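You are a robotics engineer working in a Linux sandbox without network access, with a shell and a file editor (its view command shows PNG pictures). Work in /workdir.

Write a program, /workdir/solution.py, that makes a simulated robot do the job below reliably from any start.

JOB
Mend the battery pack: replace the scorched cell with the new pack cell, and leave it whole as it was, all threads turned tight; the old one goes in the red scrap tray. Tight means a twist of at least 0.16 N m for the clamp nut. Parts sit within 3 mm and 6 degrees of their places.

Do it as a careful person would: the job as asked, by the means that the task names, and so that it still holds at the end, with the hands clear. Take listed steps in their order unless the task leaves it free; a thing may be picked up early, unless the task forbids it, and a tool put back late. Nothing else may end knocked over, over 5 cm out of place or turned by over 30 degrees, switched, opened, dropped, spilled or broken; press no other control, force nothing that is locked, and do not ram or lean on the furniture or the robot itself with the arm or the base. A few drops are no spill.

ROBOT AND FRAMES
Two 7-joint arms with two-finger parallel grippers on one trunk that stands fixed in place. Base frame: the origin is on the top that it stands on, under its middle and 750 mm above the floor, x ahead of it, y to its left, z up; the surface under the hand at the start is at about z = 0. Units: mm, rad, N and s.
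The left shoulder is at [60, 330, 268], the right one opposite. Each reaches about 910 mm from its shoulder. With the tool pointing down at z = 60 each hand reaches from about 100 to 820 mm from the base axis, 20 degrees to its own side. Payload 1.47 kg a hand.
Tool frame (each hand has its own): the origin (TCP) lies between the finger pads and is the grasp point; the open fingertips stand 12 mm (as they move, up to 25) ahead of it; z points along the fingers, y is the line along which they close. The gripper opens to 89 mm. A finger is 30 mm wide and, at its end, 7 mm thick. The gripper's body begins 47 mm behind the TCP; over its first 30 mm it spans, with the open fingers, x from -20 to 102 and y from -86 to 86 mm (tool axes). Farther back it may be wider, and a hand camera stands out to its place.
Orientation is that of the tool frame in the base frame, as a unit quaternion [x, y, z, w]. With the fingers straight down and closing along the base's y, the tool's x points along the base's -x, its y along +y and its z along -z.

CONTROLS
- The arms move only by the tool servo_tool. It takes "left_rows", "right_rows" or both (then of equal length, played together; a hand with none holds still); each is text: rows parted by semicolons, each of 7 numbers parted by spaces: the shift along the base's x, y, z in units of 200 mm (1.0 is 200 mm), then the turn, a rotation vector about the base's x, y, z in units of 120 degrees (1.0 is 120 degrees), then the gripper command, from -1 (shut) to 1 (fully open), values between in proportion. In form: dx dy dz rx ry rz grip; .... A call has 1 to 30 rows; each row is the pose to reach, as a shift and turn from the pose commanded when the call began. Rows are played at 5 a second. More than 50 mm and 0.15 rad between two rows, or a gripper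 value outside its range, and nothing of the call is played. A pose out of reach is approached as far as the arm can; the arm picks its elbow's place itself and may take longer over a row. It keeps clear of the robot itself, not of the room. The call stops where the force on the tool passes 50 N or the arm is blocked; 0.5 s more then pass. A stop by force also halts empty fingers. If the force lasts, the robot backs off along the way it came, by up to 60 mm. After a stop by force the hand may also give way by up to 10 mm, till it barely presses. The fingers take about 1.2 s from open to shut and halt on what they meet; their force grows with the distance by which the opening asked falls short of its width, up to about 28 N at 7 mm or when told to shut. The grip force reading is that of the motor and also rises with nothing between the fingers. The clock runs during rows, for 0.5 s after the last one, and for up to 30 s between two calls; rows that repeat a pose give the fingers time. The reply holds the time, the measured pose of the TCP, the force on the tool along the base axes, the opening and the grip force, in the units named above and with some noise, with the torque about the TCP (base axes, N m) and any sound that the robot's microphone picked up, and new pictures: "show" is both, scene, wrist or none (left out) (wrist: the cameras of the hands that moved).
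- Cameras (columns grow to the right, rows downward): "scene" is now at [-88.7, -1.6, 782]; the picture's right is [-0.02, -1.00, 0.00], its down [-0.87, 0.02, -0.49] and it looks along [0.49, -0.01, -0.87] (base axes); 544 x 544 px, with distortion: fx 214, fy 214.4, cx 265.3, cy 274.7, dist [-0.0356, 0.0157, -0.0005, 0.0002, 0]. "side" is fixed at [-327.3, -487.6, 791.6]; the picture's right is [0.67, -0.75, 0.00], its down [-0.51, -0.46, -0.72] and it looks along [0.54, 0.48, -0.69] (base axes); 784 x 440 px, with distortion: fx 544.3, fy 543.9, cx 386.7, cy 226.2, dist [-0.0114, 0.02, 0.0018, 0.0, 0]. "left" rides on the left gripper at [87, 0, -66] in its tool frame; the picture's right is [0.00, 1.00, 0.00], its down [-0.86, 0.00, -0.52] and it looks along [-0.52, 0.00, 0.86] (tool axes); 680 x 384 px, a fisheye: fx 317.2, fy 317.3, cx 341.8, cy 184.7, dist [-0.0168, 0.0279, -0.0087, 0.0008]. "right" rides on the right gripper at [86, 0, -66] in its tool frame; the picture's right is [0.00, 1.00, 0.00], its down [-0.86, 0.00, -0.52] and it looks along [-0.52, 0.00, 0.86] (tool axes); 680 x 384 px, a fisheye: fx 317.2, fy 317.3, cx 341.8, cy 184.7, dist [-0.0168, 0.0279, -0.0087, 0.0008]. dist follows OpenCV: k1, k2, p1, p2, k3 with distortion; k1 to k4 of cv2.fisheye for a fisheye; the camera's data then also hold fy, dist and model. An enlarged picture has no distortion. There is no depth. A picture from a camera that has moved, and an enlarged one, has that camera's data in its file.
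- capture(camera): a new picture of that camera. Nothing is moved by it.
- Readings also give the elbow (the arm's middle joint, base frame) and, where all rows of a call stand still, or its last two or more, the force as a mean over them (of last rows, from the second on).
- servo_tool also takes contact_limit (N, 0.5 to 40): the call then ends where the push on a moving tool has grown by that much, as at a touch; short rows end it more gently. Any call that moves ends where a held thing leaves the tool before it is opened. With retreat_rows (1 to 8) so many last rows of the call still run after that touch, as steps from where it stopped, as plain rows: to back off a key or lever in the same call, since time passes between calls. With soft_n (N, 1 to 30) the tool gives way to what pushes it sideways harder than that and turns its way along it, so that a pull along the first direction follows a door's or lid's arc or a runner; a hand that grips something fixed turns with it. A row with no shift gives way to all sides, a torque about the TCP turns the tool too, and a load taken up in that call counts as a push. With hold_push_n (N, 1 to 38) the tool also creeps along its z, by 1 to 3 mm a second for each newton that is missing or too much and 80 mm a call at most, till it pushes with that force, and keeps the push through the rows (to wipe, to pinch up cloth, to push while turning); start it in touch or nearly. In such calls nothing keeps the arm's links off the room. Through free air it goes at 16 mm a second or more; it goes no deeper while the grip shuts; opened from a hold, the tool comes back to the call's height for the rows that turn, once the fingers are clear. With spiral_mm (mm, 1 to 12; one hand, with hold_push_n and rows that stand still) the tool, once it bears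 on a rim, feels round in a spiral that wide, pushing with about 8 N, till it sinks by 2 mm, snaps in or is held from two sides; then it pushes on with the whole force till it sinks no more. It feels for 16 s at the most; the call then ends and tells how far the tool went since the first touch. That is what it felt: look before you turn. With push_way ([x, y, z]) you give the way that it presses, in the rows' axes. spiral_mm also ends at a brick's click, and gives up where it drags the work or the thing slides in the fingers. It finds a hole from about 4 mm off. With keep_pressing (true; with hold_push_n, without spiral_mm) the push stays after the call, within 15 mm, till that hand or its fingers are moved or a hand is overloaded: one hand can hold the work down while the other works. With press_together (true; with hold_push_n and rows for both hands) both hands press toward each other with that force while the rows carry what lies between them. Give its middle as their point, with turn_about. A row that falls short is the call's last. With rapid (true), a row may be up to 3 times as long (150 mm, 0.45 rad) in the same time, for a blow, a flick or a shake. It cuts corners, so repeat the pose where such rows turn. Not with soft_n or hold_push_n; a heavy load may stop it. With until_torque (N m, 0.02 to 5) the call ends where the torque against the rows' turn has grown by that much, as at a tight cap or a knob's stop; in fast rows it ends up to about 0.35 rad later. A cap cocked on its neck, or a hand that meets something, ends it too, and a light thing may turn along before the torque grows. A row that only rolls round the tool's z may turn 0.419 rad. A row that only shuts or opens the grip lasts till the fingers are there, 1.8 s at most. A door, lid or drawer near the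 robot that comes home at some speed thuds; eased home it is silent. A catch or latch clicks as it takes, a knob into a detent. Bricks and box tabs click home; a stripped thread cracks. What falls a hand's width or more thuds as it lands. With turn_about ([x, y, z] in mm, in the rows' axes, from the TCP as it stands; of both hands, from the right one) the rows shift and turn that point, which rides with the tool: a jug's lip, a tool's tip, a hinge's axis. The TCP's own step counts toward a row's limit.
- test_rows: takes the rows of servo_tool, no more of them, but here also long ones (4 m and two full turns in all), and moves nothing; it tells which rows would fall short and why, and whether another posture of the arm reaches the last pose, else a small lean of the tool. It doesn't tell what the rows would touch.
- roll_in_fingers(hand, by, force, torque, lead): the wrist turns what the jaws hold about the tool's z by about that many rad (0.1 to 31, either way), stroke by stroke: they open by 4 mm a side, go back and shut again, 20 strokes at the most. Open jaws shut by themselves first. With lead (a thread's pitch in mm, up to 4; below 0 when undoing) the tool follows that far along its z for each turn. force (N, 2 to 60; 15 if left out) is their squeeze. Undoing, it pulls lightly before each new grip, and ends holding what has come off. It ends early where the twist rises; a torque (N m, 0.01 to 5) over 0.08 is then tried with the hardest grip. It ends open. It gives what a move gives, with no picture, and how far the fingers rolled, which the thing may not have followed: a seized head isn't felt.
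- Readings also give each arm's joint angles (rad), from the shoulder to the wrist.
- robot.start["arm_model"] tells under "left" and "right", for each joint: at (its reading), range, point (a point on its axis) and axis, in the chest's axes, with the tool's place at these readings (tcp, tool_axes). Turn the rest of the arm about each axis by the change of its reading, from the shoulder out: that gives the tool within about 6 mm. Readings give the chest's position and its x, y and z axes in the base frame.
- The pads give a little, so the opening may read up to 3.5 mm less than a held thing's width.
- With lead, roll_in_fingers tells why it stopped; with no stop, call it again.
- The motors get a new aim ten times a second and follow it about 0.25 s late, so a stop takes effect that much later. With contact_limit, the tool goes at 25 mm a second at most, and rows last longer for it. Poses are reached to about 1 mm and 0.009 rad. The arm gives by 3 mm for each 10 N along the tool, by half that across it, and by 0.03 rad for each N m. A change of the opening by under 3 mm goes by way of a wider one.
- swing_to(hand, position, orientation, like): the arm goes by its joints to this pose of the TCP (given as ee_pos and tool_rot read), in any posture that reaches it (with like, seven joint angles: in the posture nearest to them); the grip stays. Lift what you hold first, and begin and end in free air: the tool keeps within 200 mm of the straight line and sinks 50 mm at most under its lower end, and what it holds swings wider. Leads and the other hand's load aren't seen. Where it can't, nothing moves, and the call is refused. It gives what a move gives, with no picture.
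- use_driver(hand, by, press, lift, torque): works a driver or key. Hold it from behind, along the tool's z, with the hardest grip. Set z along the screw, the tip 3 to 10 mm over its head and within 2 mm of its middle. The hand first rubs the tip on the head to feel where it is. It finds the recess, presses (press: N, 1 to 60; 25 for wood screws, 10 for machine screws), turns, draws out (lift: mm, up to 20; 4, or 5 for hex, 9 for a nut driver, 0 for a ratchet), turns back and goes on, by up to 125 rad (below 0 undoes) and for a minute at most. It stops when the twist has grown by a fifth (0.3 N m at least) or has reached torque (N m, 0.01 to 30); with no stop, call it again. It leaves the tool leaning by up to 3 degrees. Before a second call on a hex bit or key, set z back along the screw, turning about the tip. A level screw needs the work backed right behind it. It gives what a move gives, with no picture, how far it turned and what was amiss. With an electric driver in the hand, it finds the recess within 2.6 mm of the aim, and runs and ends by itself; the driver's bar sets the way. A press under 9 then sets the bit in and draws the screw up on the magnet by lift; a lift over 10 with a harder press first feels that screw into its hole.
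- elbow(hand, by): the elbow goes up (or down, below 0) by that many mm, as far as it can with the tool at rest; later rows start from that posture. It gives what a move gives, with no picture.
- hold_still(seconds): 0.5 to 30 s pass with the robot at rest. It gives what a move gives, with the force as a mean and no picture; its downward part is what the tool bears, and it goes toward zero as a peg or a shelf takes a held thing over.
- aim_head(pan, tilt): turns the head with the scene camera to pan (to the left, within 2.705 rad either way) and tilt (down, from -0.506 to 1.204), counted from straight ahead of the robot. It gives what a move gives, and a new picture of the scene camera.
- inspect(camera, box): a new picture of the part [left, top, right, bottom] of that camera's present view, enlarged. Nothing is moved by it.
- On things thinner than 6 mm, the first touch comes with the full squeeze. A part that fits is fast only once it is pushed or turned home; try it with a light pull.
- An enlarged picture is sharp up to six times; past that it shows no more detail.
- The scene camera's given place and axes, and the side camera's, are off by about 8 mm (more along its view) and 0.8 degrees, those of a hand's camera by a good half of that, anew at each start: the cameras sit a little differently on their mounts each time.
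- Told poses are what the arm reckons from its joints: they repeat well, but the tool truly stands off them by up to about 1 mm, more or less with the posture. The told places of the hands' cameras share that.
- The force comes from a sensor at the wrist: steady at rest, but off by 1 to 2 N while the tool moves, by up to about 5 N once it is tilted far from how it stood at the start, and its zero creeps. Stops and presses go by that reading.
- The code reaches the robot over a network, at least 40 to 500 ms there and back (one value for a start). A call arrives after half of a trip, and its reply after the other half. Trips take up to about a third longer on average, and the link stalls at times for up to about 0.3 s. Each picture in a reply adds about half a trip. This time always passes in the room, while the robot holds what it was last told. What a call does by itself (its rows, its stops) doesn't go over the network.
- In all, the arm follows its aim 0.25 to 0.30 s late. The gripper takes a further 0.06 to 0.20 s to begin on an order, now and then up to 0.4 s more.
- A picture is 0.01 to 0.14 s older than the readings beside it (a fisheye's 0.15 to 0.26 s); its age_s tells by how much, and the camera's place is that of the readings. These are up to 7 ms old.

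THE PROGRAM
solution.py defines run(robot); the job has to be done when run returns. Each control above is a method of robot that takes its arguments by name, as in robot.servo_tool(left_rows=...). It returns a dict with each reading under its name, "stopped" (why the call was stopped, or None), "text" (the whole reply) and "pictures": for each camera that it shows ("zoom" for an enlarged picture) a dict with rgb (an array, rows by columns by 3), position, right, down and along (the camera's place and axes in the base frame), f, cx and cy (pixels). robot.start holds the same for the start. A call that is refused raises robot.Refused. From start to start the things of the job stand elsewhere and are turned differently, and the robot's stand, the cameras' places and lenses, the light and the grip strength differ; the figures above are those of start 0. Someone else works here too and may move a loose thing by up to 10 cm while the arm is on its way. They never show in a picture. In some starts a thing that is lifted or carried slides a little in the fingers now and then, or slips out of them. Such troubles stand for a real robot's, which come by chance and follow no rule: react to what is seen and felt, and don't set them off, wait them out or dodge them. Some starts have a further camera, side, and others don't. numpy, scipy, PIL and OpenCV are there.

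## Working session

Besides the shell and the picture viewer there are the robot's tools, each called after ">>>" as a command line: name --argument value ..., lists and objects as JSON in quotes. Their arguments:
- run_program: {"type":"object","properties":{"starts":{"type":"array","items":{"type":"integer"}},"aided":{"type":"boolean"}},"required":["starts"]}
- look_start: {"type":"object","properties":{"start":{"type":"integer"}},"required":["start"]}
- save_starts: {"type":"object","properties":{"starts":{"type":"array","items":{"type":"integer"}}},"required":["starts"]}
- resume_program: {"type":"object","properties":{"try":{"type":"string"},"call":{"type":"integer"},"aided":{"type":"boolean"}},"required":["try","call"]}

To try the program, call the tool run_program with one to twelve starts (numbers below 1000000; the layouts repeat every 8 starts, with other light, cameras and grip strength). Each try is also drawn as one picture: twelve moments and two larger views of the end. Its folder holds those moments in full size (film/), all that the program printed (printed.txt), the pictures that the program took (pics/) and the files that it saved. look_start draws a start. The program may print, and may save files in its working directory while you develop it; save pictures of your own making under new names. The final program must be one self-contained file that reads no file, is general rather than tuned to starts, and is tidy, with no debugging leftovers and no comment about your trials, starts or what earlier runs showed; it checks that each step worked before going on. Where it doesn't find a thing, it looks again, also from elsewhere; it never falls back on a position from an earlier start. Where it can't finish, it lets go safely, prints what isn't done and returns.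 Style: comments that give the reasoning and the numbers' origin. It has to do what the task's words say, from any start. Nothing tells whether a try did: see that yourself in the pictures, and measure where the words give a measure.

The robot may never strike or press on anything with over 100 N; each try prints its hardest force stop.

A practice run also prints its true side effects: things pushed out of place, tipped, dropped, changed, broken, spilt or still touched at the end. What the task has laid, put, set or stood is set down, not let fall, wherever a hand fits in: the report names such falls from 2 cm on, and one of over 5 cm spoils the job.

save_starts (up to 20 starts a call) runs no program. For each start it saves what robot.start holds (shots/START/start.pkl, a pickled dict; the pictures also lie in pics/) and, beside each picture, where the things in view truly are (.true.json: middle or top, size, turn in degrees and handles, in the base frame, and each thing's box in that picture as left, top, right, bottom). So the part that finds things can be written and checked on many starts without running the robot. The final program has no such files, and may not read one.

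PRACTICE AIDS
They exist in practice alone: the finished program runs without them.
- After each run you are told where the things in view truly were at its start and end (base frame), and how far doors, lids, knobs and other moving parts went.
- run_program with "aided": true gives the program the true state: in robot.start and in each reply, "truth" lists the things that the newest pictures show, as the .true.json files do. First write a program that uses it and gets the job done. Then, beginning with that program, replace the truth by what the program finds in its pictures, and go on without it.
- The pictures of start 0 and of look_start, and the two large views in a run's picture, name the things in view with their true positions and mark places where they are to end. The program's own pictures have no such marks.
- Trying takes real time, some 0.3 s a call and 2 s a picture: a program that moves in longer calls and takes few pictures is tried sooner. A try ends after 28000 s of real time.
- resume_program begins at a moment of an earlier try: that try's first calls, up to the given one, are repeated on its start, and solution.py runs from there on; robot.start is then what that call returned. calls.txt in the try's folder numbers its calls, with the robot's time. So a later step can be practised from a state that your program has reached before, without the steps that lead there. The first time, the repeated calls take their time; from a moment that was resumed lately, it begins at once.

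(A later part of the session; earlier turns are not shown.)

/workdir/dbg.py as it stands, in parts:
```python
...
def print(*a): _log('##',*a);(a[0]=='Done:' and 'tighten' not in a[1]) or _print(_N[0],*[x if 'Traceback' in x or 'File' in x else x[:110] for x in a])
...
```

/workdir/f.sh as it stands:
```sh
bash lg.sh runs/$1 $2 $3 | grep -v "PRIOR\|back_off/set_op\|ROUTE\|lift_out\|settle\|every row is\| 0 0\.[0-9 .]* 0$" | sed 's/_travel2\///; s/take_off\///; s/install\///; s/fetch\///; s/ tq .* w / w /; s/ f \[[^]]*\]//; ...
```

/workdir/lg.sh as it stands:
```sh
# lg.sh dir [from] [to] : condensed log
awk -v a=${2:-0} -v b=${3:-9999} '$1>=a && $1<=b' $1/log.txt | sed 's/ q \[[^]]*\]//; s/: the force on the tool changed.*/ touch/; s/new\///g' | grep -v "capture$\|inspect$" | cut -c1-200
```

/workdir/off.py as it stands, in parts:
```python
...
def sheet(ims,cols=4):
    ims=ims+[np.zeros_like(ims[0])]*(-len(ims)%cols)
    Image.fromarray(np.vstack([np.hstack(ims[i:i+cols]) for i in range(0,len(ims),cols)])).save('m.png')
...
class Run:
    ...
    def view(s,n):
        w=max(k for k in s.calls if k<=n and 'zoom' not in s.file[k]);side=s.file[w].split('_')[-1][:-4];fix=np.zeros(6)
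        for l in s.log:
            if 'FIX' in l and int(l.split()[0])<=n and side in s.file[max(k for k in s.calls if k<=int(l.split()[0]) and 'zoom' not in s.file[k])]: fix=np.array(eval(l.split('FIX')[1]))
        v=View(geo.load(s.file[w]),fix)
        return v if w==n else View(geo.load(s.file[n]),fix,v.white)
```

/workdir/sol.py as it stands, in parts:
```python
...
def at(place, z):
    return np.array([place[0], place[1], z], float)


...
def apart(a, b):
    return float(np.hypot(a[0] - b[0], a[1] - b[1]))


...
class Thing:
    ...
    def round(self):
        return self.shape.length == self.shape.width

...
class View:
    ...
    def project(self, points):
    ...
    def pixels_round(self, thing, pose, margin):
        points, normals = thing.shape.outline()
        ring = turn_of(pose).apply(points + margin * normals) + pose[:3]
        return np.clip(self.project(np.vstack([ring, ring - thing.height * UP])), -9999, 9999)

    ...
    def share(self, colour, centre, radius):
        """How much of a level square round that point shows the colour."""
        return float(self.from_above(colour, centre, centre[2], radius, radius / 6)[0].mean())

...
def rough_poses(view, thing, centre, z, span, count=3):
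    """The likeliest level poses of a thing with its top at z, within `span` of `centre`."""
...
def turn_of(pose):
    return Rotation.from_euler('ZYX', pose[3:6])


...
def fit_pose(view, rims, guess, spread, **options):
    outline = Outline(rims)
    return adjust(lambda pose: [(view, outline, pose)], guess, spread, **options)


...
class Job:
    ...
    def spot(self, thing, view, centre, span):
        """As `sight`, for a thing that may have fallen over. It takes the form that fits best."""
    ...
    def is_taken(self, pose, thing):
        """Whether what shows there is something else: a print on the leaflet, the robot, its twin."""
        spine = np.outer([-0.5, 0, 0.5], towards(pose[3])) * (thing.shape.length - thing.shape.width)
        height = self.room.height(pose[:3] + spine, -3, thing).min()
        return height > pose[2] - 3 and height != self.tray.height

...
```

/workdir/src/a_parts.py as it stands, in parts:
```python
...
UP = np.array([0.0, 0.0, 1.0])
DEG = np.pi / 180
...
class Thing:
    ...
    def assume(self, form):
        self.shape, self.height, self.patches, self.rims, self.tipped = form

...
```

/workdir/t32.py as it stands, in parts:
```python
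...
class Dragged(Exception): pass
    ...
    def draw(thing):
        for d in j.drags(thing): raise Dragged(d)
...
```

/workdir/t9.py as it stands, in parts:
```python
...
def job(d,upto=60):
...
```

```bash
cd /workdir && for s in 71 73 75; do echo == $s; bash f.sh 069_start$s 226 275 | grep "SIGHT\|travel\|INJ" | head -12; done; echo == 77; bash f.sh 069_start77 222 283; grep -h "ORANGE\|CAP" runs/069_*/log.txt | tr '\n' ';'
```

```text
== 71
226 ## INJECT scorched cell [ 211.4 -323.9 212.3 97.8 -2.5]
230 look_for/travel r [ 210.9 -320.1 283.2] w 38.2  
237 look_for/travel r [ 210.2 -319.9 443.3] w 38.2  
243 look_for/travel r [ 229.4 -330. 330. ] w 38.2  
252 look_for/travel r [ 250.3 -520.7 329.7] w 38.2  
262 look_for/travel r [ 420.1 -330.2 329.8] w 38.2  
272 look_for/travel r [ 119.9 -130.4 329.5] w 38.2  
== 73
227 ## INJECT scorched cell [147.3 -62.1 263. 82.2 -15. ]
231 look_for/travel r [146.2 -61.3 334.7] w 38.4  
251 look_for/travel r [145.8 -61. 494.4] w 38.4  
262 SIGHT scorched cell [ 75.6 -45.3 18. 15.8 0. ] 0.25 0.31 0.66 0.66 0.64 ERR [ -0.4 -0.3 -16. ] -76.2 tilt 79
263 look_for/locate/travel r [ 74.7 -44.8 143.4] w 38.4  
273 SIGHT scorched cell [ 75.3 -45.5 18. 15.8 0. ] 0.66 0.66 0.69 0.61 ERR [ -0.7 -0.5 -16. ] -76.2 tilt 79
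274 scrap/pick_up/travel r [ 74.7 -44.7 143.6] w 38.4  
== 75
227 ## INJECT scorched cell [124.3 -66.7 212.4 92.3 -18. ]
231 look_for/travel r [124.1 -67.9 284.4] w 38.0  
242 SIGHT scorched cell [133. -3.5 147.2 92.4 0. ] 0.64 0.59 ERR [-50. 84.5 128.2] -56.6 tilt 90
243 look_for/locate/travel r [133.2 -3.9 237.6] w 38.0  
253 SIGHT scorched cell [212.3 73.1 65. 180. -0. ] 0.35 0.40 0.06 0.08 0.06 ERR [ 29.3 161.1 46. ] 0.0 tilt 90
255 SIGHT scorched cell [135.3 19.8 143.5 92.3 0. ] 0.33 0.41 0.64 0.64 ERR [-47.7 107.8 124.5] -56.7 tilt 90
256 look_for/locate/travel r [135.1 19.7 233.9] w 38.0  
266 SIGHT scorched cell [121.1 31.5 183. 180. -0. ] 0.19 0.40 0.06 0.06 0.04 ERR [-61.9 119.5 164. ] 0.0 tilt 90
273 SIGHT scorched cell [184.5 -89.4 18. 239.3 -0. ] 0.61 0.72 0.64 0.61 0.72 ERR [ 1.5 -1.4 -1. ] -89.7 tilt 90
274 look_for/locate/travel r [184.1 -90.3 107.9] w 38.0  
275 look_for/travel r [124.4 -67.9 444.1] w 38.0  
== 77
223 ## INJECT scorched cell [ 174.7 -119.5 212.8 87.6 -12. ]
224 scrap/p2 r [ 174.4 -119.7 212.4] w 23.1  ['heard: thud']
225 scrap/set_opening r [ 174.4 -119.7 212.4] w 0.0  
225 ## Trying again: the scorched cell slipped out of the fingers
226 back_off r [ 174.8 -119.6 252.7] w 0.0  
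227 look_for/travel r [ 174.2 -118. 283.7] w 38.1  
233 SIGHT scorched cell [162.6 -99.9 18. 90. 0. ] 0.86 0.83 0.00 0.78 ERR [-0.4 0.1 -1. ] 90.0 tilt 90
234 look_for/locate/travel r [ 162.9 -100.3 107.8] w 38.1  
242 SIGHT scorched cell [163.2 -99.8 18. 90.2 0. ] 0.81 0.81 0.75 0.81 ERR [ 0.2 0.2 -1. ] -89.8 tilt 90
243 scrap/pick_up/travel r [ 163. -100.2 107.9] w 38.1  
251 SIGHT scorched cell [163.3 -99.8 18. 90.1 0. ] 0.72 0.72 0.78 0.78 ERR [ 0.3 0.2 -1. ] -89.9 tilt 90
252 scrap/pick_up/plan_grip/gets_to/travel r [ 279.7 -478.9 399.8] w 60.0  
254 scrap/pick_up/use/travel r [ 279.7 -478.7 399.8] w 60.0  
255 scrap/pick_up/use/travel l [142.1 32.7 153.8] w 54.0  
257 SIGHT spacer [143.5 35. 64. 87.5 0. ] 0.75 0.75 0.75 0.74 ERR [0.5 1. 0. ] 0.5 tilt 0
258 scrap/pick_up/travel l [163.2 -90.8 66.7] w 32.1  
259 scrap/pick_up/take/reach_down/travel l [163.1 -91.1 57.2] w 32.1  
261 scrap/pick_up/take/reach_down/feel l [163. -91.2 32.3] w 32.1  
262 scrap/pick_up/take/grasp/set_opening l [162.9 -91. 32.1] w 18.3  
266 scrap/travel l [ 209.7 -274.2 115.7] w 18.3  
270 SIGHT red tray [ 225.9 -331.1 26. 121. 0. ] 0.52 0.52 0.51 0.51 0.41 ERR [ 0.9 -0.1 0. ] -0.0 tilt None
272 scrap/set_down/travel l [ 230.5 -338.9 70.4] w 18.3  
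274 HOLD scorched cell [15.3 0.4 13.9] [180. -40.3] 0.36 0.50 0.16 0.19 0.36 ERR [ 2.5 -2.5 -6.3] -85.6 tilt 90
275 scrap/set_down l [ 227.4 -334. 67.7] w 18.3  
276 scrap/set_down/feel l [ 227. -333.6 36.2] w 18.3 stopped in row 18 (left hand) touch
277 scrap/set_down/release/set_opening l [ 227.1 -333.7 36.4] w 26.1  
278 scrap/set_down l [ 226.6 -333.4 66.9] w 26.1  
279 scrap/use/travel l [ 227. -333.8 68.1] w 26.1  
279 ## Trying again: the left arm did not get where it was sent
281 back_off l [ 226.9 -333.8 68. ] w 33.9  
281 ## Trying again: there is no way for the left hand
283 back_off l [ 227. -333.7 67.9] w 42.0  
283 ## Trying again: there is no way for the left hand

363 t673 ORANGE 0.9850221872329712;363 t673 CAP -3.141592653589793;446 t776 ORANGE 0.0;446 t776 CAP 0.0;490 t833 ORANGE 0.0;490 t833 CAP 0.0;532 t887 ORANGE 0.0;532 t887 CAP 0.0;446 t618 ORANGE 0.5939348936080933;446 t618 CAP 0.0;481 t670 ORANGE 0.0;481 t670 CAP 0.0;511 t709 ORANGE 0.05713757500052452;511 t709 CAP 0.0;368 t716 ORANGE 0.1886788159608841;368 t716 CAP 0.0;407 t772 ORANGE 1.0;407 t772 CAP -3.141592653589793;445 t850 ORANGE 0.09512528032064438;445 t850 CAP 0.0;524 t788 ORANGE 0.5628120303153992;524 t788 CAP 0.0;558 t845 ORANGE 1.0;558 t845 CAP -3.141592653589793;588 t892 ORANGE 0.00791651289910078;588 t892 CAP 0.0;
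```

```bash
cd /workdir && python3 - <<'E'
from off import *
ims=[]
for s,p in ((71,(149,-327,9)),(73,(76,-45,15)),(75,(183,-88,9))):
    r=Run(f'runs/069_start{s}');ks=[k for k in r.calls if k>229 and 'zoom' not in r.file[k]][:5];print(s,ks)
    for k in ks:
        v=r.view(k);u=v.project(np.array([p],float))[0];print('   ',k,v.origin,u)
        im=np.array(Image.open(r.file[k]).convert('RGB'));k_=2.0
        ims.append(cv2.warpAffine(im,np.array([[k_,0,130-k_*u[0]],[0,k_,130-k_*u[1]]]),(260,260),flags=cv2.INTER_CUBIC))
sheet(ims,5)
E
```

```text
71 [231, 238, 244, 253, 263]
    231 [ 195.66 -236.07  350.6 ] [285.2   88.48]
    238 [ 198.38 -264.03  536.13] [302.79 156.46]
    244 [ 217.48 -274.04  422.74] [281.31 156.42]
    253 [ 238.38 -464.73  422.44] [283.62  15.48]
    263 [ 408.18 -274.03  422.55] [157.65 143.44]
73 [232, 252, 264, 275, 295]
    232 [155.99  22.35 401.03] [283.79  75.61]
    252 [152.04  -4.95 585.59] [302.69 150.08]
    264 [155.57 -19.9  210.03] [343.32 139.2 ]
    275 [155.47 -19.8  210.13] [343.42 139.07]
    295 [112.37  -3.01 359.58] [343.13 172.77]
75 [232, 244, 257, 276, 293]
    232 [120.63  18.03 342.51] [392.58 112.74]
    244 [129.23  82.33 295.41] [383.28 184.02]
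    257 [131.63 105.42 291.71] [378.75 203.7 ]
    276 [156.19 -14.95 527.99] [376.68 152.61]
    293 [228.69 -16.33 166.41] [334.26 169.29]
```

View /workdir/m.png

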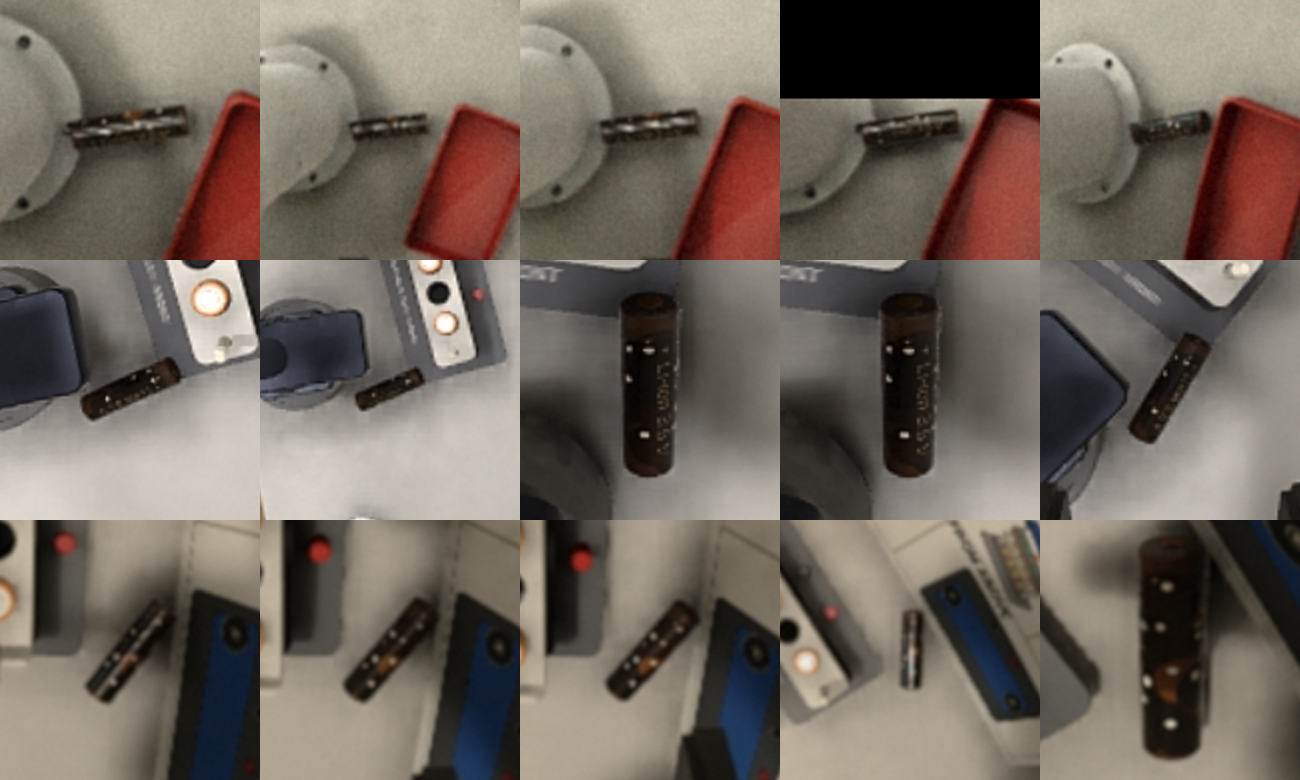

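```bash
cd /workdir && for s in 71 73 75; do echo == $s; awk '$1>=229 && $1<=345' runs/069_start$s/log.txt | grep "SIGHT\|capture" | sed 's/ t[0-9]* / /; s/scorched cell//; s/ERR.*//; s/look_for.//; s/locate.look//' | cut -c1-110 | head -24; done; bash f.sh 069_start70 296 470 | grep -v "^[0-9]*  \(right\|left\)" | grep "SIGHT new\|feel\|Trying\|HOLD\|grasp"
```

```text
== 71
231  capture
235 SIGHT  0 0.19 0.33 0.33 0.00 0.00 0
236 SIGHT  0 0.12 0.11 0
238  capture
240 SIGHT  0 0.19 0.15 0.19 0.00 0.00 0
242 SIGHT  0 0.30 0.28 0.23 0.25 0
244  capture
248 SIGHT  0 0.25 0.25 0.17 0.00 0.00 0
251 SIGHT  0 0.44 0.42 0.30 0.31 0.36 0.03 0.16 0
253  capture
257 SIGHT  0 0.19 0.31 0.17 0.00 0.00 0
261 SIGHT  0 0.39 0.41 0.41 0.00 0.00 0
263  capture
267 SIGHT  0 0.17 0.21 0.12 0.00 0.00 0
271 SIGHT  0 0.39 0.42 0.20 0.02 0.02 0
273  capture
280 SIGHT  0 0.29 0.29 0.29 0.06 0.00 0
286 SIGHT  [144.3 34.6 93. 98.2 0. ] 0.30 0.62 0.41 0.45 0.62 
288  capture
297 SIGHT  [128.5 48.2 140. 180. -0. ] 0.35 0.38 0.04 0.04 0.04 
304 SIGHT  0 0.45 0.64 0.03 0.22 0.03 0
306  capture
315 SIGHT  0 0.31 0.40 0.25 0.08 0.29 0
322 SIGHT  0 0.30 0.48 0.22 0.31 0.22 0
== 73
232  capture
242 SIGHT  0 0.17 0.27 0.15 0.00 0.00 0
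250 SIGHT  0 0.39 0.77 0.36 0.00 0.00 0
252  capture
260 SIGHT  0 0.23 0.38 0.29 0.00 0.00 0
262 SIGHT  [ 75.6 -45.3 18. 15.8 0. ] 0.25 0.31 0.66 0.66 0.64 
264  capture
272 SIGHT  0 0.23 0.29 0.25 0.04 0.04 0
273 SIGHT  [ 75.3 -45.5 18. 15.8 0. ] 0.66 0.66 0.69 0.61 
275 scrap/pick_up/ capture
283 SIGHT  0 0.27 0.29 0.04 0.02 0.04 0
293 SIGHT  0 0.67 0.72 0.72 0.66 0.33 0
295 scrap/pick_up/ capture
305 SIGHT  0 0.23 0.29 0.10 0.10 0.10 0
306 SIGHT  [ 76.2 -45.6 18. 15.2 0. ] 0.78 0.80 0.80 0.81 
308 scrap/pick_up/ capture
316 SIGHT  0 0.21 0.29 0.27 0.04 0.04 0
326 SIGHT  0 0.62 0.66 0.64 0.66 0.50 0
328 scrap/pick_up/ capture
338 SIGHT  0 0.25 0.27 0.17 0.12 0.17 0
340 SIGHT  [ 75.4 -43.8 18. 18.1 0. ] 0.41 0.42 0.67 0.61 0.59 0.61 
342 scrap/pick_up/ capture
== 75
232  capture
241 SIGHT  0 0.25 0.27 0.17 0.00 0.00 0
242 SIGHT  [133. -3.5 147.2 92.4 0. ] 0.64 0.59 
244  capture
253 SIGHT  [212.3 73.1 65. 180. -0. ] 0.35 0.40 0.06 0.08 0.06 
255 SIGHT  [135.3 19.8 143.5 92.3 0. ] 0.33 0.41 0.64 0.64 
257  capture
266 SIGHT  [121.1 31.5 183. 180. -0. ] 0.19 0.40 0.06 0.06 0.04 
273 SIGHT  [184.5 -89.4 18. 239.3 -0. ] 0.61 0.72 0.64 0.61 0.72 
276  capture
283 SIGHT  0 0.19 0.33 0.15 0.19 0.15 0
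291 SIGHT  [184.9 -89.8 18. 238.9 -0. ] 0.30 0.81 0.81 0.80 0.58 
293  capture
298 SIGHT  0 0.25 0.27 0.12 0.15 0.12 0
308 SIGHT  0 0.66 0.66 0.58 0.64 0.58 0
310  capture
314 SIGHT  0 0.21 0.27 0.19 0.19 0.19 0
322 SIGHT  [183.9 -89.6 18. 238.9 -0. ] 0.31 0.80 0.80 0.80 0.73 
324  capture
329 SIGHT  0 0.29 0.29 0.21 0.21 0.21 0
339 SIGHT  0 0.47 0.62 0.56 0.62 0.56 0
342 outs/use/look capture
343 SIGHT spacer [106.9 -9.7 64. 92.3 0. ] 0.67 0.67 0.68 0.65 
345  capture
299 ## Trying again: the new cell slipped out of the fingers
307 SIGHT new cell [241. 268.4 18. 168.6 0. ] 0.83 0.83 0.80 ERR [ 1. 0.4 -2. ] 89.6 tilt 90
312 SIGHT new cell [241.1 268.3 18. 168.8 0. ] 1.00 1.00 1.00 1.00 ERR [ 1.1 0.3 -2. ] 89.8 tilt 90
317 SIGHT new cell [241.1 268.3 18. 168.8 0. ] 0.98 0.98 0.98 0.98 ERR [ 1.1 0.3 -2. ] 89.8 tilt 90
332 pick_up/take/reach_down/feel r [249. 266.6 39.5] w 32.1 stopped in row 8 (right hand) touch
332 ## Trying again: the fingers met something on their way down
343 SIGHT new cell [241. 268.3 18. 168.8 0. ] 1.00 1.00 1.00 1.00 ERR [ 1. 0.3 -2. ] 89.8 tilt 90
357 pick_up/take/reach_down/feel r [218.1 273.3 28.9] w 32.1  
358 pick_up/take/grasp/set_opening r [218.6 273.3 29.3] w 20.7  
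391 HOLD new cell [25.2 2.2 10.3] [-179.8 0. ] 0.41 0.66 0.28 0.28 0.23 ERR [-1.1 -0.2 -1.8] -89.8 tilt 90
393 park/set_down/feel r [ 361.5 -476.2 29.7] w 20.7 stopped in row 14 (right hand) touch
406 SIGHT new cell [ 336.2 -474.3 18. -359.8 0. ] 0.86 0.86 0.88 0.84 ERR [-0.8 -0.3 -2. ] -89.8 tilt 90
411 pick_up/take/reach_down/feel r [ 336.2 -474.4 36.7] w 32.1 stopped in row 8 (right hand) touch
411 ## Trying again: the fingers met something on their way down
420 SIGHT new cell [ 336.2 -473.9 18. 0.1 0. ] 0.84 0.84 0.84 0.86 ERR [-0.8 0.1 -2. ] -89.9 tilt 90
425 pick_up/take/reach_down/feel r [ 336.3 -474.2 36.9] w 32.1 stopped in row 8 (right hand) touch
425 ## Trying again: the fingers met something on their way down
434 SIGHT new cell [ 336.3 -473.8 18. 0.1 0. ] 0.86 0.86 0.88 0.86 ERR [-0.7 0.2 -2. ] -89.9 tilt 90
440 pick_up/take/reach_down/feel r [ 360.7 -474.2 32.9] w 32.1 stopped in row 9 (right hand) touch
441 pick_up/take/grasp/set_opening r [ 360.8 -474.4 33.2] w 20.7  
450 HOLD new cell [-18.3 -2.3 22.3] [ -0.4 -20. ] 0.36 0.61 0.56 0.17 0.17 ERR [-0.7 -0.9 -2. ] 89.7 tilt 90
452 park/set_down/feel r [ 338.9 -449.2 35.2] w 20.7 stopped in row 14 (right hand) touch
464 SIGHT new cell [ 337.6 -473.9 18. 90.9 0. ] 0.70 0.91 0.89 0.88 ERR [-0.4 -0.9 -2. ] 89.9 tilt 90
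470 pick_up/take/reach_down/feel r [ 337.4 -474.4 37.9] w 32.1 stopped in row 8 (right hand) touch
470 ## Trying again: the fingers met something on their way down
```

```bash
cd /workdir && grep -h "grasp/set" runs/069_start7[0145]/log.txt | grep install | sed 's/.* w / w /; s/ q .*//' | tr '\n' ';'; awk '$1>=407 && $1<=412' runs/069_start70/log.txt | cut -c1-200; python3 - <<'E'
from off import *
ims=[]
r=Run('runs/069_start70')
for k in (312,363,391,406,446,464): ims.append(cv2.resize(np.array(Image.open(r.file[k]).convert('RGB')),(400,400)))
sheet(ims,3)
E
```

```text
 w 18.3 g 28.3; w 20.7 g 27.9; w 20.7 g 27.7; w 20.7 g 27.2; w 20.7 g 28.6; w 18.4 g 28.5; w 18.4 g 28.3; w 18.0 g 27.2; w 18.0 g 27.7; w 18.3 g 28.0; w 18.1 g 28.0; w 18.1 g 27.9; w 18.1 g 27.5; w 18.4 g 28.0; w 18.0 g 27.6; w 18.0 g 28.3; w 18.0 g 28.1;407 t720 install/fetch/pick_up/plan_grip/gets_to/leads_to/reaches test_rows every row is in reach
408 t724 install/fetch/pick_up/_travel2/travel r [ 335.9 -474.1 63.6] f [ 0.3 -1.1 0.2] tq 0.01 w 32.1 g 0.1 q [ 0.8 -0.9 -1.4 2.7 -1.1 1.1 0.3]  
409 t726 install/fetch/pick_up/take/reach_down/_travel2/travel r [ 335.7 -474.2 53.2] f [ 0.2 -0.9 0.4] tq 0.01 w 32.1 g 0.1 q [ 0.9 -0.9 -1.5 2.7 -1.2 1. 0.4]  
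410 t727 install/fetch/pick_up/take/reach_down/settle r [ 335.8 -474.2 53.2] f [ 0.2 -0.9 0.5] tq 0.01 w 32.1 g 0.0 q [ 0.9 -0.9 -1.5 2.7 -1.2 1. 0.4]  
411 t730 install/fetch/pick_up/take/reach_down/feel r [ 336.2 -474.4 36.7] f [-0.3 -1.1 1.8] tq 0.0 w 32.1 g 0.4 q [ 0.9 -0.9 -1.5 2.7 -1.2 1. 0.4] stopped in row 8 (right hand): the force on the tool
411 t730 ## Trying again: the fingers met something on their way down
412 t730 back_off/set_opening r [ 336.1 -474.5 36.8] f [ 0. -1.2 0.6] tq 0.01 w 39.9 g 0.0 q [ 0.9 -0.9 -1.5 2.7 -1.2 1. 0.4]  
```

View /workdir/m.png

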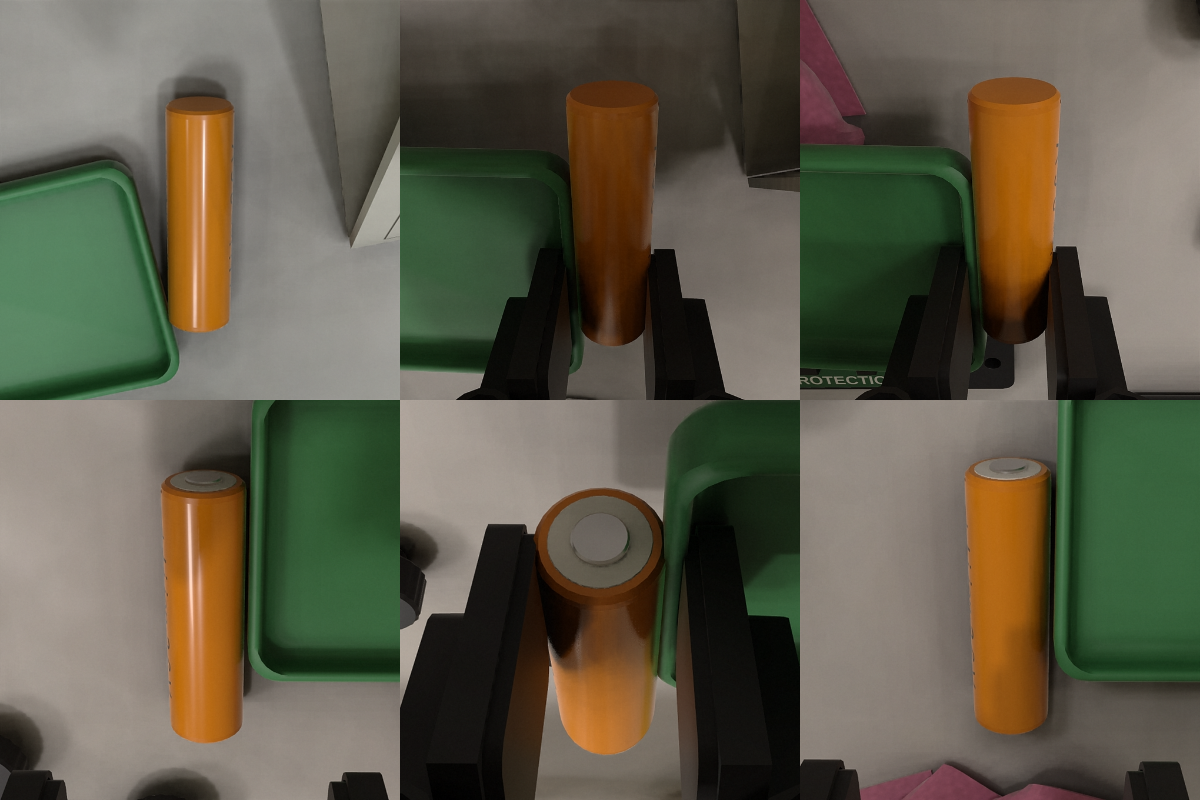

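```bash
cd /workdir && grep -h "grasp/set" runs/0{46,53,61,67}_*/log.txt | sed 's/.* w //; s/ g .*//' | sort -n | uniq -c | awk '{printf "%s:%s ",$2,$1}'; echo; grep -h "SIGHT scorched cell \[" runs/0{46,53,67}_*/log.txt | grep " 69\. " | sed 's/.*\] //' | awk '{printf "%s ",$NF}'; echo; grep -h "SIGHT new cell \[" runs/0{53,67}_*/log.txt | sed 's/.*\] //' | awk '{printf "%s ",$NF}'; echo
cat > t36.py <<'E'
from t9 import *
import sol
CASES=[('069_start71',229,275,(149,-327)),('069_start73',229,345,(76,-45)),('069_start75',229,340,(183,-88)),('069_start77',226,251,(163,-100)),('067_start92',225,257,(174,-104))]
fits=[];fp=sol.fit_pose
def fp2(*a,**k):
    r=fp(*a,**k);fits.append(r);return r
sol.fit_pose=fp2
tot=0;n=0
for d,a0,a1,tr in CASES:
    r,j=job('runs/'+d,215);c=j.old_cell;c.in_pack=False;c.fallen=True;a=j.arm=j.arms[1]
    ks=[k for k in r.calls if a0<k<a1 and 'zoom' not in r.file[k]]
    for k in ks:
        v=r.view(k);zs=[]
        for m in [m for m in r.calls if m>k]:
            if 'zoom' not in r.file[m]: break
            zs.append(m)
        zv=[r.view(m) for m in zs]
        def zoom(view,thing,pose):
            for z in zv[::-1]:
                p=z.pixels_round(thing,pose,5)
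                if p.min()>0 and p.max()<z.rgb.shape[0]: return z
            return view
        a.zoom=zoom;c.pose=None;fits.clear()
        cen=v.origin+v.axes[:,2]*(-v.origin[2]/v.axes[2,2])*0.6
        q=j.spot(c,v,at(np.array(tr)+[20,30],18),110 if v.origin[2]<300 else 220)
        near=[(round(p[2]),round(q_,2)) for p,q_ in fits if apart(p,tr)<12]
        ok=q and apart(c.pose,tr)<6;tot+=bool(ok);n+=1
        print(d[-2:],k,'h%d'%v.origin[2],'OK' if ok else 'FALSE' if q else 'none','%.2f'%q,c.pose[:3] if q else '',' '.join('%d/%.2f'%x for x in near[-5:]))
print(tot,n)
E
python3 t36.py
```

```text
0.0:2 3.2:1 17.7:1 17.8:2 17.9:20 18.0:32 18.1:11 18.2:4 18.3:11 18.4:20 18.5:11 24.7:1 24.8:3 24.9:3 25.1:1 25.2:17 25.3:3 25.5:3 25.6:3 25.7:1 25.8:7 25.9:24 26.0:22 26.1:11 33.8:8 33.9:22 34.0:24 34.1:6 34.6:1 34.7:1 39.9:13 40.0:46 40.1:5 

0.67 0.88 0.79 0.77 0.71 0.52 0.75 0.83 0.77 0.81 0.73 0.67 0.77 0.83 0.75 0.79 0.73 0.67 0.79 0.83 0.88 0.88 0.67 0.81 0.81 0.83 0.71 0.67 0.79 0.85 0.83 0.83 0.71 0.48 0.75 0.67 0.65 0.77 0.71 0.60 0.77 0.71 0.85 0.79 
71 231 h350 none 0.00  
71 238 h536 FALSE 0.35 [ -44.8  -218.99   65.  ] 
71 244 h422 none 0.00  
71 253 h422 none 0.00  18/0.41 18/0.50 18/0.36
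71 263 h422 none 0.00  65/0.12 65/0.12 65/0.08
71 273 h422 none 0.00  
73 232 h401 none 0.00  12/0.69 18/0.77 18/0.50
73 252 h585 OK 0.61 [ 75.6  -45.32  18.  ] 140/0.19 140/0.15 15/0.66 18/0.67 18/0.61
73 264 h210 FALSE 0.58 [ 7.36 23.6  18.  ] 65/0.23 65/0.27 18/0.69 14/0.69 18/0.39
73 275 h210 FALSE 0.55 [16.51 12.91 31.  ] 65/0.23 65/0.25 18/0.73 13/0.73 18/0.33
73 295 h359 OK 0.80 [ 76.19 -45.62  18.  ] 140/0.25 140/0.19 18/0.80 17/0.80 18/0.80
73 308 h209 OK 0.52 [ 74.47 -45.47  18.  ] 65/0.21 65/0.25 18/0.69 14/0.69 18/0.52
73 328 h421 OK 0.59 [ 75.39 -43.82  18.  ] 18/0.66 17/0.61 18/0.59
73 342 h209 none 0.00  65/0.21 65/0.21 18/0.78 13/0.78 18/0.50
75 232 h342 none 0.00  
75 244 h295 OK 0.67 [183.9  -88.84  18.  ] 18/0.72 12/0.72 18/0.67
75 257 h291 none 0.00  
75 276 h527 none 0.00  
75 293 h166 none 0.00  10/0.55 11/0.61
75 310 h413 FALSE 0.38 [396.61 -57.7   65.  ] 
75 324 h165 none 0.00  10/0.56 10/0.58
77 228 h349 OK 0.80 [162.62 -99.87  18.  ] 18/0.86 15/0.86 18/0.80
77 235 h173 OK 0.78 [163.22 -99.84  18.  ] 65/0.25 65/0.21 19/0.78 18/0.83 18/0.78
77 244 h173 OK 0.78 [163.32 -99.8   18.  ] 65/0.15 65/0.27 18/0.75 18/0.75 18/0.78
92 227 h405 none 0.00  
92 234 h593 none 0.00  
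92 240 h181 none 0.00  
92 249 h181 none 0.00  
8 28
```

```bash
cd /workdir && cat > t37.py <<'E'
from t9 import *
ims=[]
for d,k,tr,h in [('069_start71',231,(149,-327),13),('069_start71',244,(149,-327),13),('069_start71',263,(149,-327),13),('069_start73',275,(76,-45),16),('069_start75',232,(184,-89),59),('069_start75',293,(184,-89),59),('069_start77',235,(163,-100),90),('067_start92',240,(174,-104),7)]:
    r,j=job('runs/'+d,215);c=j.old_cell;c.assume(c.forms[1]);c.in_pack=False;v=r.view(k);pose=np.array([*tr,18,h*DEG,0,0])
    print(d,k,[(b[:2],j.is_taken(b,c)) for b in rough_poses(v,c,at(tr,18),18,110,8)])
    z=v
    for m in [m for m in r.calls if m>k]:
        if 'zoom' not in r.file[m]: break
        w=r.view(m);p=w.pixels_round(c,pose,5)
        if p.min()>0 and p.max()<w.rgb.shape[0]: z=w
    p,q=fit_pose(z,c.rims,pose,(5,5,0,.1,0,0),reaches=(3,2,1.5));print('    ',z is v,p[:3],q,[round(z.share('dark',p[:3]-9*UP+turn_of(p).apply([0,y,0]),1),2) for y in range(-15,16,3)])
    ims.append(draw(z,c.rims,p,330))
sheet(ims)
E
python3 t37.py
```

```text
069_start71 231 []
     False [ 149.26 -326.04   18.  ] 0.703125 [0.36, 0.44, 0.58, 0.52, 0.82, 0.52, 0.35, 0.32, 0.23, 0.32, 0.25]
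069_start71 244 []
     True [ 148.89 -325.72   18.  ] 0.453125 [0.57, 0.62, 0.7, 0.84, 0.89, 0.63, 0.33, 0.6, 0.52, 0.43, 0.42]
069_start71 263 [(array([ 149., -329.]), np.False_), (array([ 257., -403.]), np.False_)]
     False [ 149.91 -326.09   18.  ] 0.375 [0.41, 0.55, 0.63, 0.64, 0.48, 0.75, 0.05, 0.14, 0.16, 0.1, 0.04]
069_start73 275 [(array([ -10., -131.]), np.False_), (array([ 8., 27.]), np.False_), (array([ 76., -45.]), np.False_), (array([126.,  65.]), np.True_), (array([  8., -17.]), np.True_)]
     False [ 75.09 -45.21  18.  ] 0.515625 [0.49, 0.52, 0.62, 0.7, 0.89, 1.2, 1.2, 1.19, 0.67, 0.44, 0.43]
069_start75 232 [(array([134.,   1.]), np.True_), (array([74., -1.]), np.True_), (array([ 270., -183.]), np.True_), (array([136., -49.]), np.True_), (array([266., -93.]), np.True_), (array([ 268., -139.]), np.True_), (array([222., -83.]), np.True_), (array([ 224., -127.]), np.True_)]
     False [184.  -89.6  18. ] 0.640625 [0.41, 0.46, 0.71, 0.79, 0.59, 0.89, 1.19, 1.2, 0.73, 0.49, 0.4]
069_start75 293 [(array([  90., -137.]), np.False_), (array([182., -91.]), np.False_), (array([ 188., -193.]), np.False_), (array([106., -79.]), np.True_), (array([ 250., -155.]), np.True_), (array([ 252., -199.]), np.False_), (array([248., -97.]), np.True_), (array([106., -13.]), np.True_)]
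     False [183.3  -89.33  18.  ] 0.65625 [0.3, 0.46, 0.73, 1.19, 1.2, 1.2, 1.2, 1.2, 0.55, 0.27, 0.24]
069_start77 235 [(array([ 109., -186.]), np.False_), (array([ 165., -100.]), np.False_), (array([237., -56.]), np.True_), (array([163., -24.]), np.True_), (array([ 217., -186.]), np.False_), (array([ 239., -100.]), np.True_), (array([ 253., -160.]), np.True_)]
     False [163.28 -99.83  18.  ] 0.796875 [0.48, 0.63, 0.8, 1.15, 1.0, 1.02, 1.2, 0.71, 0.53, 0.56, 0.53]
067_start92 240 [(array([ 104., -172.]), np.False_), (array([ 90., -70.]), np.False_), (array([  68., -198.]), np.False_), (array([ 250., -150.]), np.True_), (array([144.,  -4.]), np.True_), (array([ 184., -104.]), np.False_)]
     False [ 174.71 -104.13   18.  ] 0.796875 [0.27, 0.29, 0.44, 0.66, 0.57, 0.58, 0.43, 0.7, 0.23, 0.13, 0.1]
```

View /workdir/m.png

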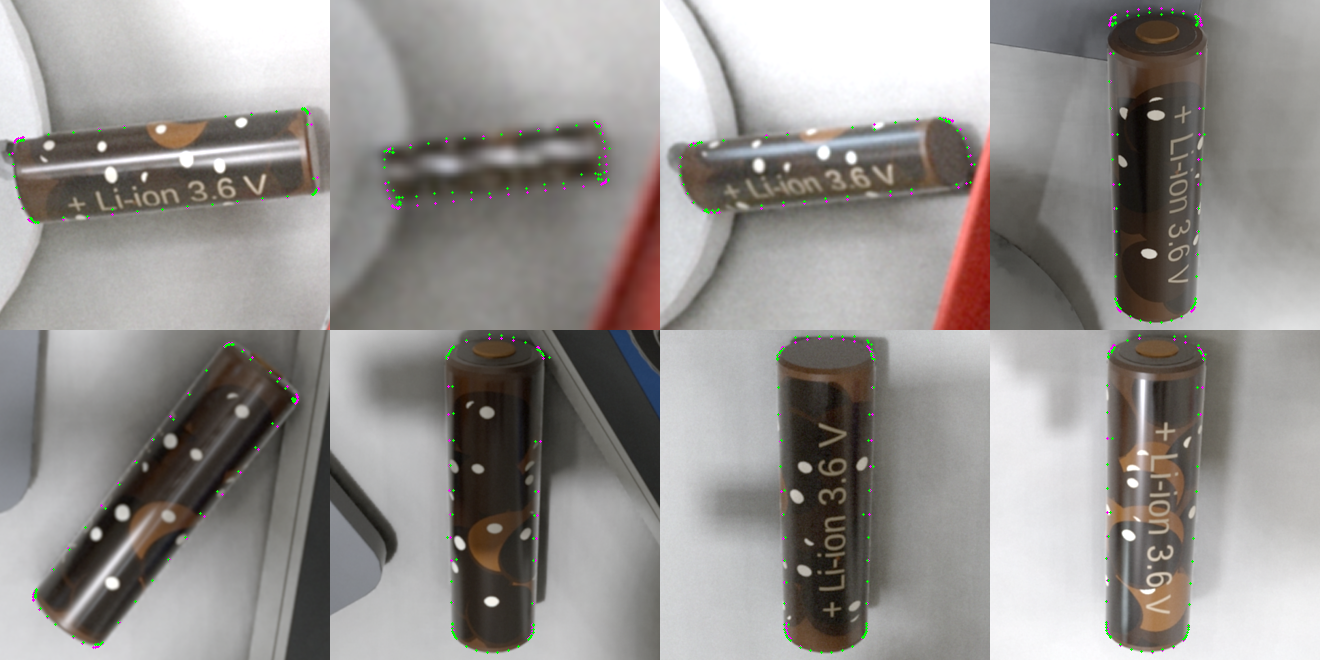

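```bash
cd /workdir && awk '$1>=270 && $1<=281' runs/069_start77/log.txt | cut -c1-290 | grep -v "capture\|inspect"; grep -n "rough_poses(" sol.py
```

```text
270 t501 SIGHT red tray [ 225.9 -331.1 26. 121. 0. ] 0.52 0.52 0.51 0.51 0.41 ERR [ 0.9 -0.1 0. ] -0.0 tilt None
270 t501 ROUTE [ 210. -273. 167. -90. 0.] [ 310. -246. 167. -164. -15.] [ 231. -338. 167. -239. -30.]
271 t501 scrap/place_in_tray/leads_to/reaches test_rows every row is in reach
271 t501 ROUTE [ 210. -273. 167. -90. 0.] [ 310. -246. 167. -164. -15.] [ 231. -338. 167. -239. -30.]
272 t509 scrap/set_down/_travel2/travel l [ 230.5 -338.9 70.4] f [-0.4 0.2 -0.1] tq 0.03 w 18.3 g 27.8 q [ 1. 0.7 0.4 1.7 -1.1 0.4 -2. ]  
274 t509 HOLD scorched cell [15.3 0.4 13.9] [180. -40.3] 0.36 0.50 0.16 0.19 0.36 ERR [ 2.5 -2.5 -6.3] -85.6 tilt 90
274 t509 PRIOR scorched cell ERR [ 0.6 -0.6 -0.7] -85.8 tilt 90
275 t511 scrap/set_down l [ 227.4 -334. 67.7] f [-0.4 0.5 -0.1] tq 0.02 w 18.3 g 28.3 q [ 1.6 0.7 -0.4 1.8 -0.9 -0. -1.9]  
276 t516 scrap/set_down/feel l [ 227. -333.6 36.2] f [-0.7 0.1 -0.4] tq 0.06 w 18.3 g 27.8 q [ 1.7 0.8 -0.5 1.8 -0.9 -0.1 -1.8] stopped in row 18 (left hand): the force on the tool changed by as much as was asked; the commanded pose now l 
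277 t518 scrap/set_down/release/set_opening l [ 227.1 -333.7 36.4] f [-0.8 0.4 0.2] tq 0.05 w 26.1 g 0.0 q [ 1.7 0.8 -0.5 1.8 -0.9 -0.1 -1.8]  
278 t519 scrap/set_down l [ 226.6 -333.4 66.9] f [-0.5 -0.1 -0.1] tq 0.05 w 26.1 g 0.1 q [ 1.6 0.7 -0.4 1.8 -0.8 -0.1 -2. ]  
278 t519 ROUTE [ 227. -334. 157. -239. -40.] [ 194. 192. 233. -119. -20.] [280. 478. 400. 0. 0.]
279 t520 scrap/locate/lookouts/use/_travel2/travel l [ 227. -333.8 68.1] f [-0.6 0.2 0.2] tq 0.06 w 26.1 g 0.1 q [ 1.6 0.7 -0.4 1.8 -0.8 -0.1 -2. ]  
279 t520 ## Trying again: the left arm did not get where it was sent
280 t521 back_off/set_opening l [ 227. -333.7 68. ] f [-0.6 0.1 0.1] tq 0.06 w 33.9 g 0.0 q [ 1.6 0.7 -0.4 1.8 -0.8 -0.1 -2. ]  
281 t522 back_off l [ 226.9 -333.8 68. ] f [-0.6 0.2 0.1] tq 0.06 w 33.9 g 0.1 q [ 1.6 0.7 -0.4 1.8 -0.8 -0.1 -2. ]  
281 t522 ## Trying again: there is no way for the left hand
331:def rough_poses(view, thing, centre, z, span, count=3):
1036:            for pose in rough_poses(view, lid, (250, 0), lid.seat, 250):
1042:                for place in rough_poses(view, drawing, (250, 0), drawing.height, 250):
1062:            guesses = [pose for error in (-8, 8) for pose in rough_poses(view, lid, lid.pose, lid.seat + error, 110, 2)
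1133:        blots = [blot for z in heights for blot in rough_poses(view, thing, centre, z, span)]
1140:            guesses = [blot] + rough_poses(close, thing, blot, blot[2], 10, 1)
```

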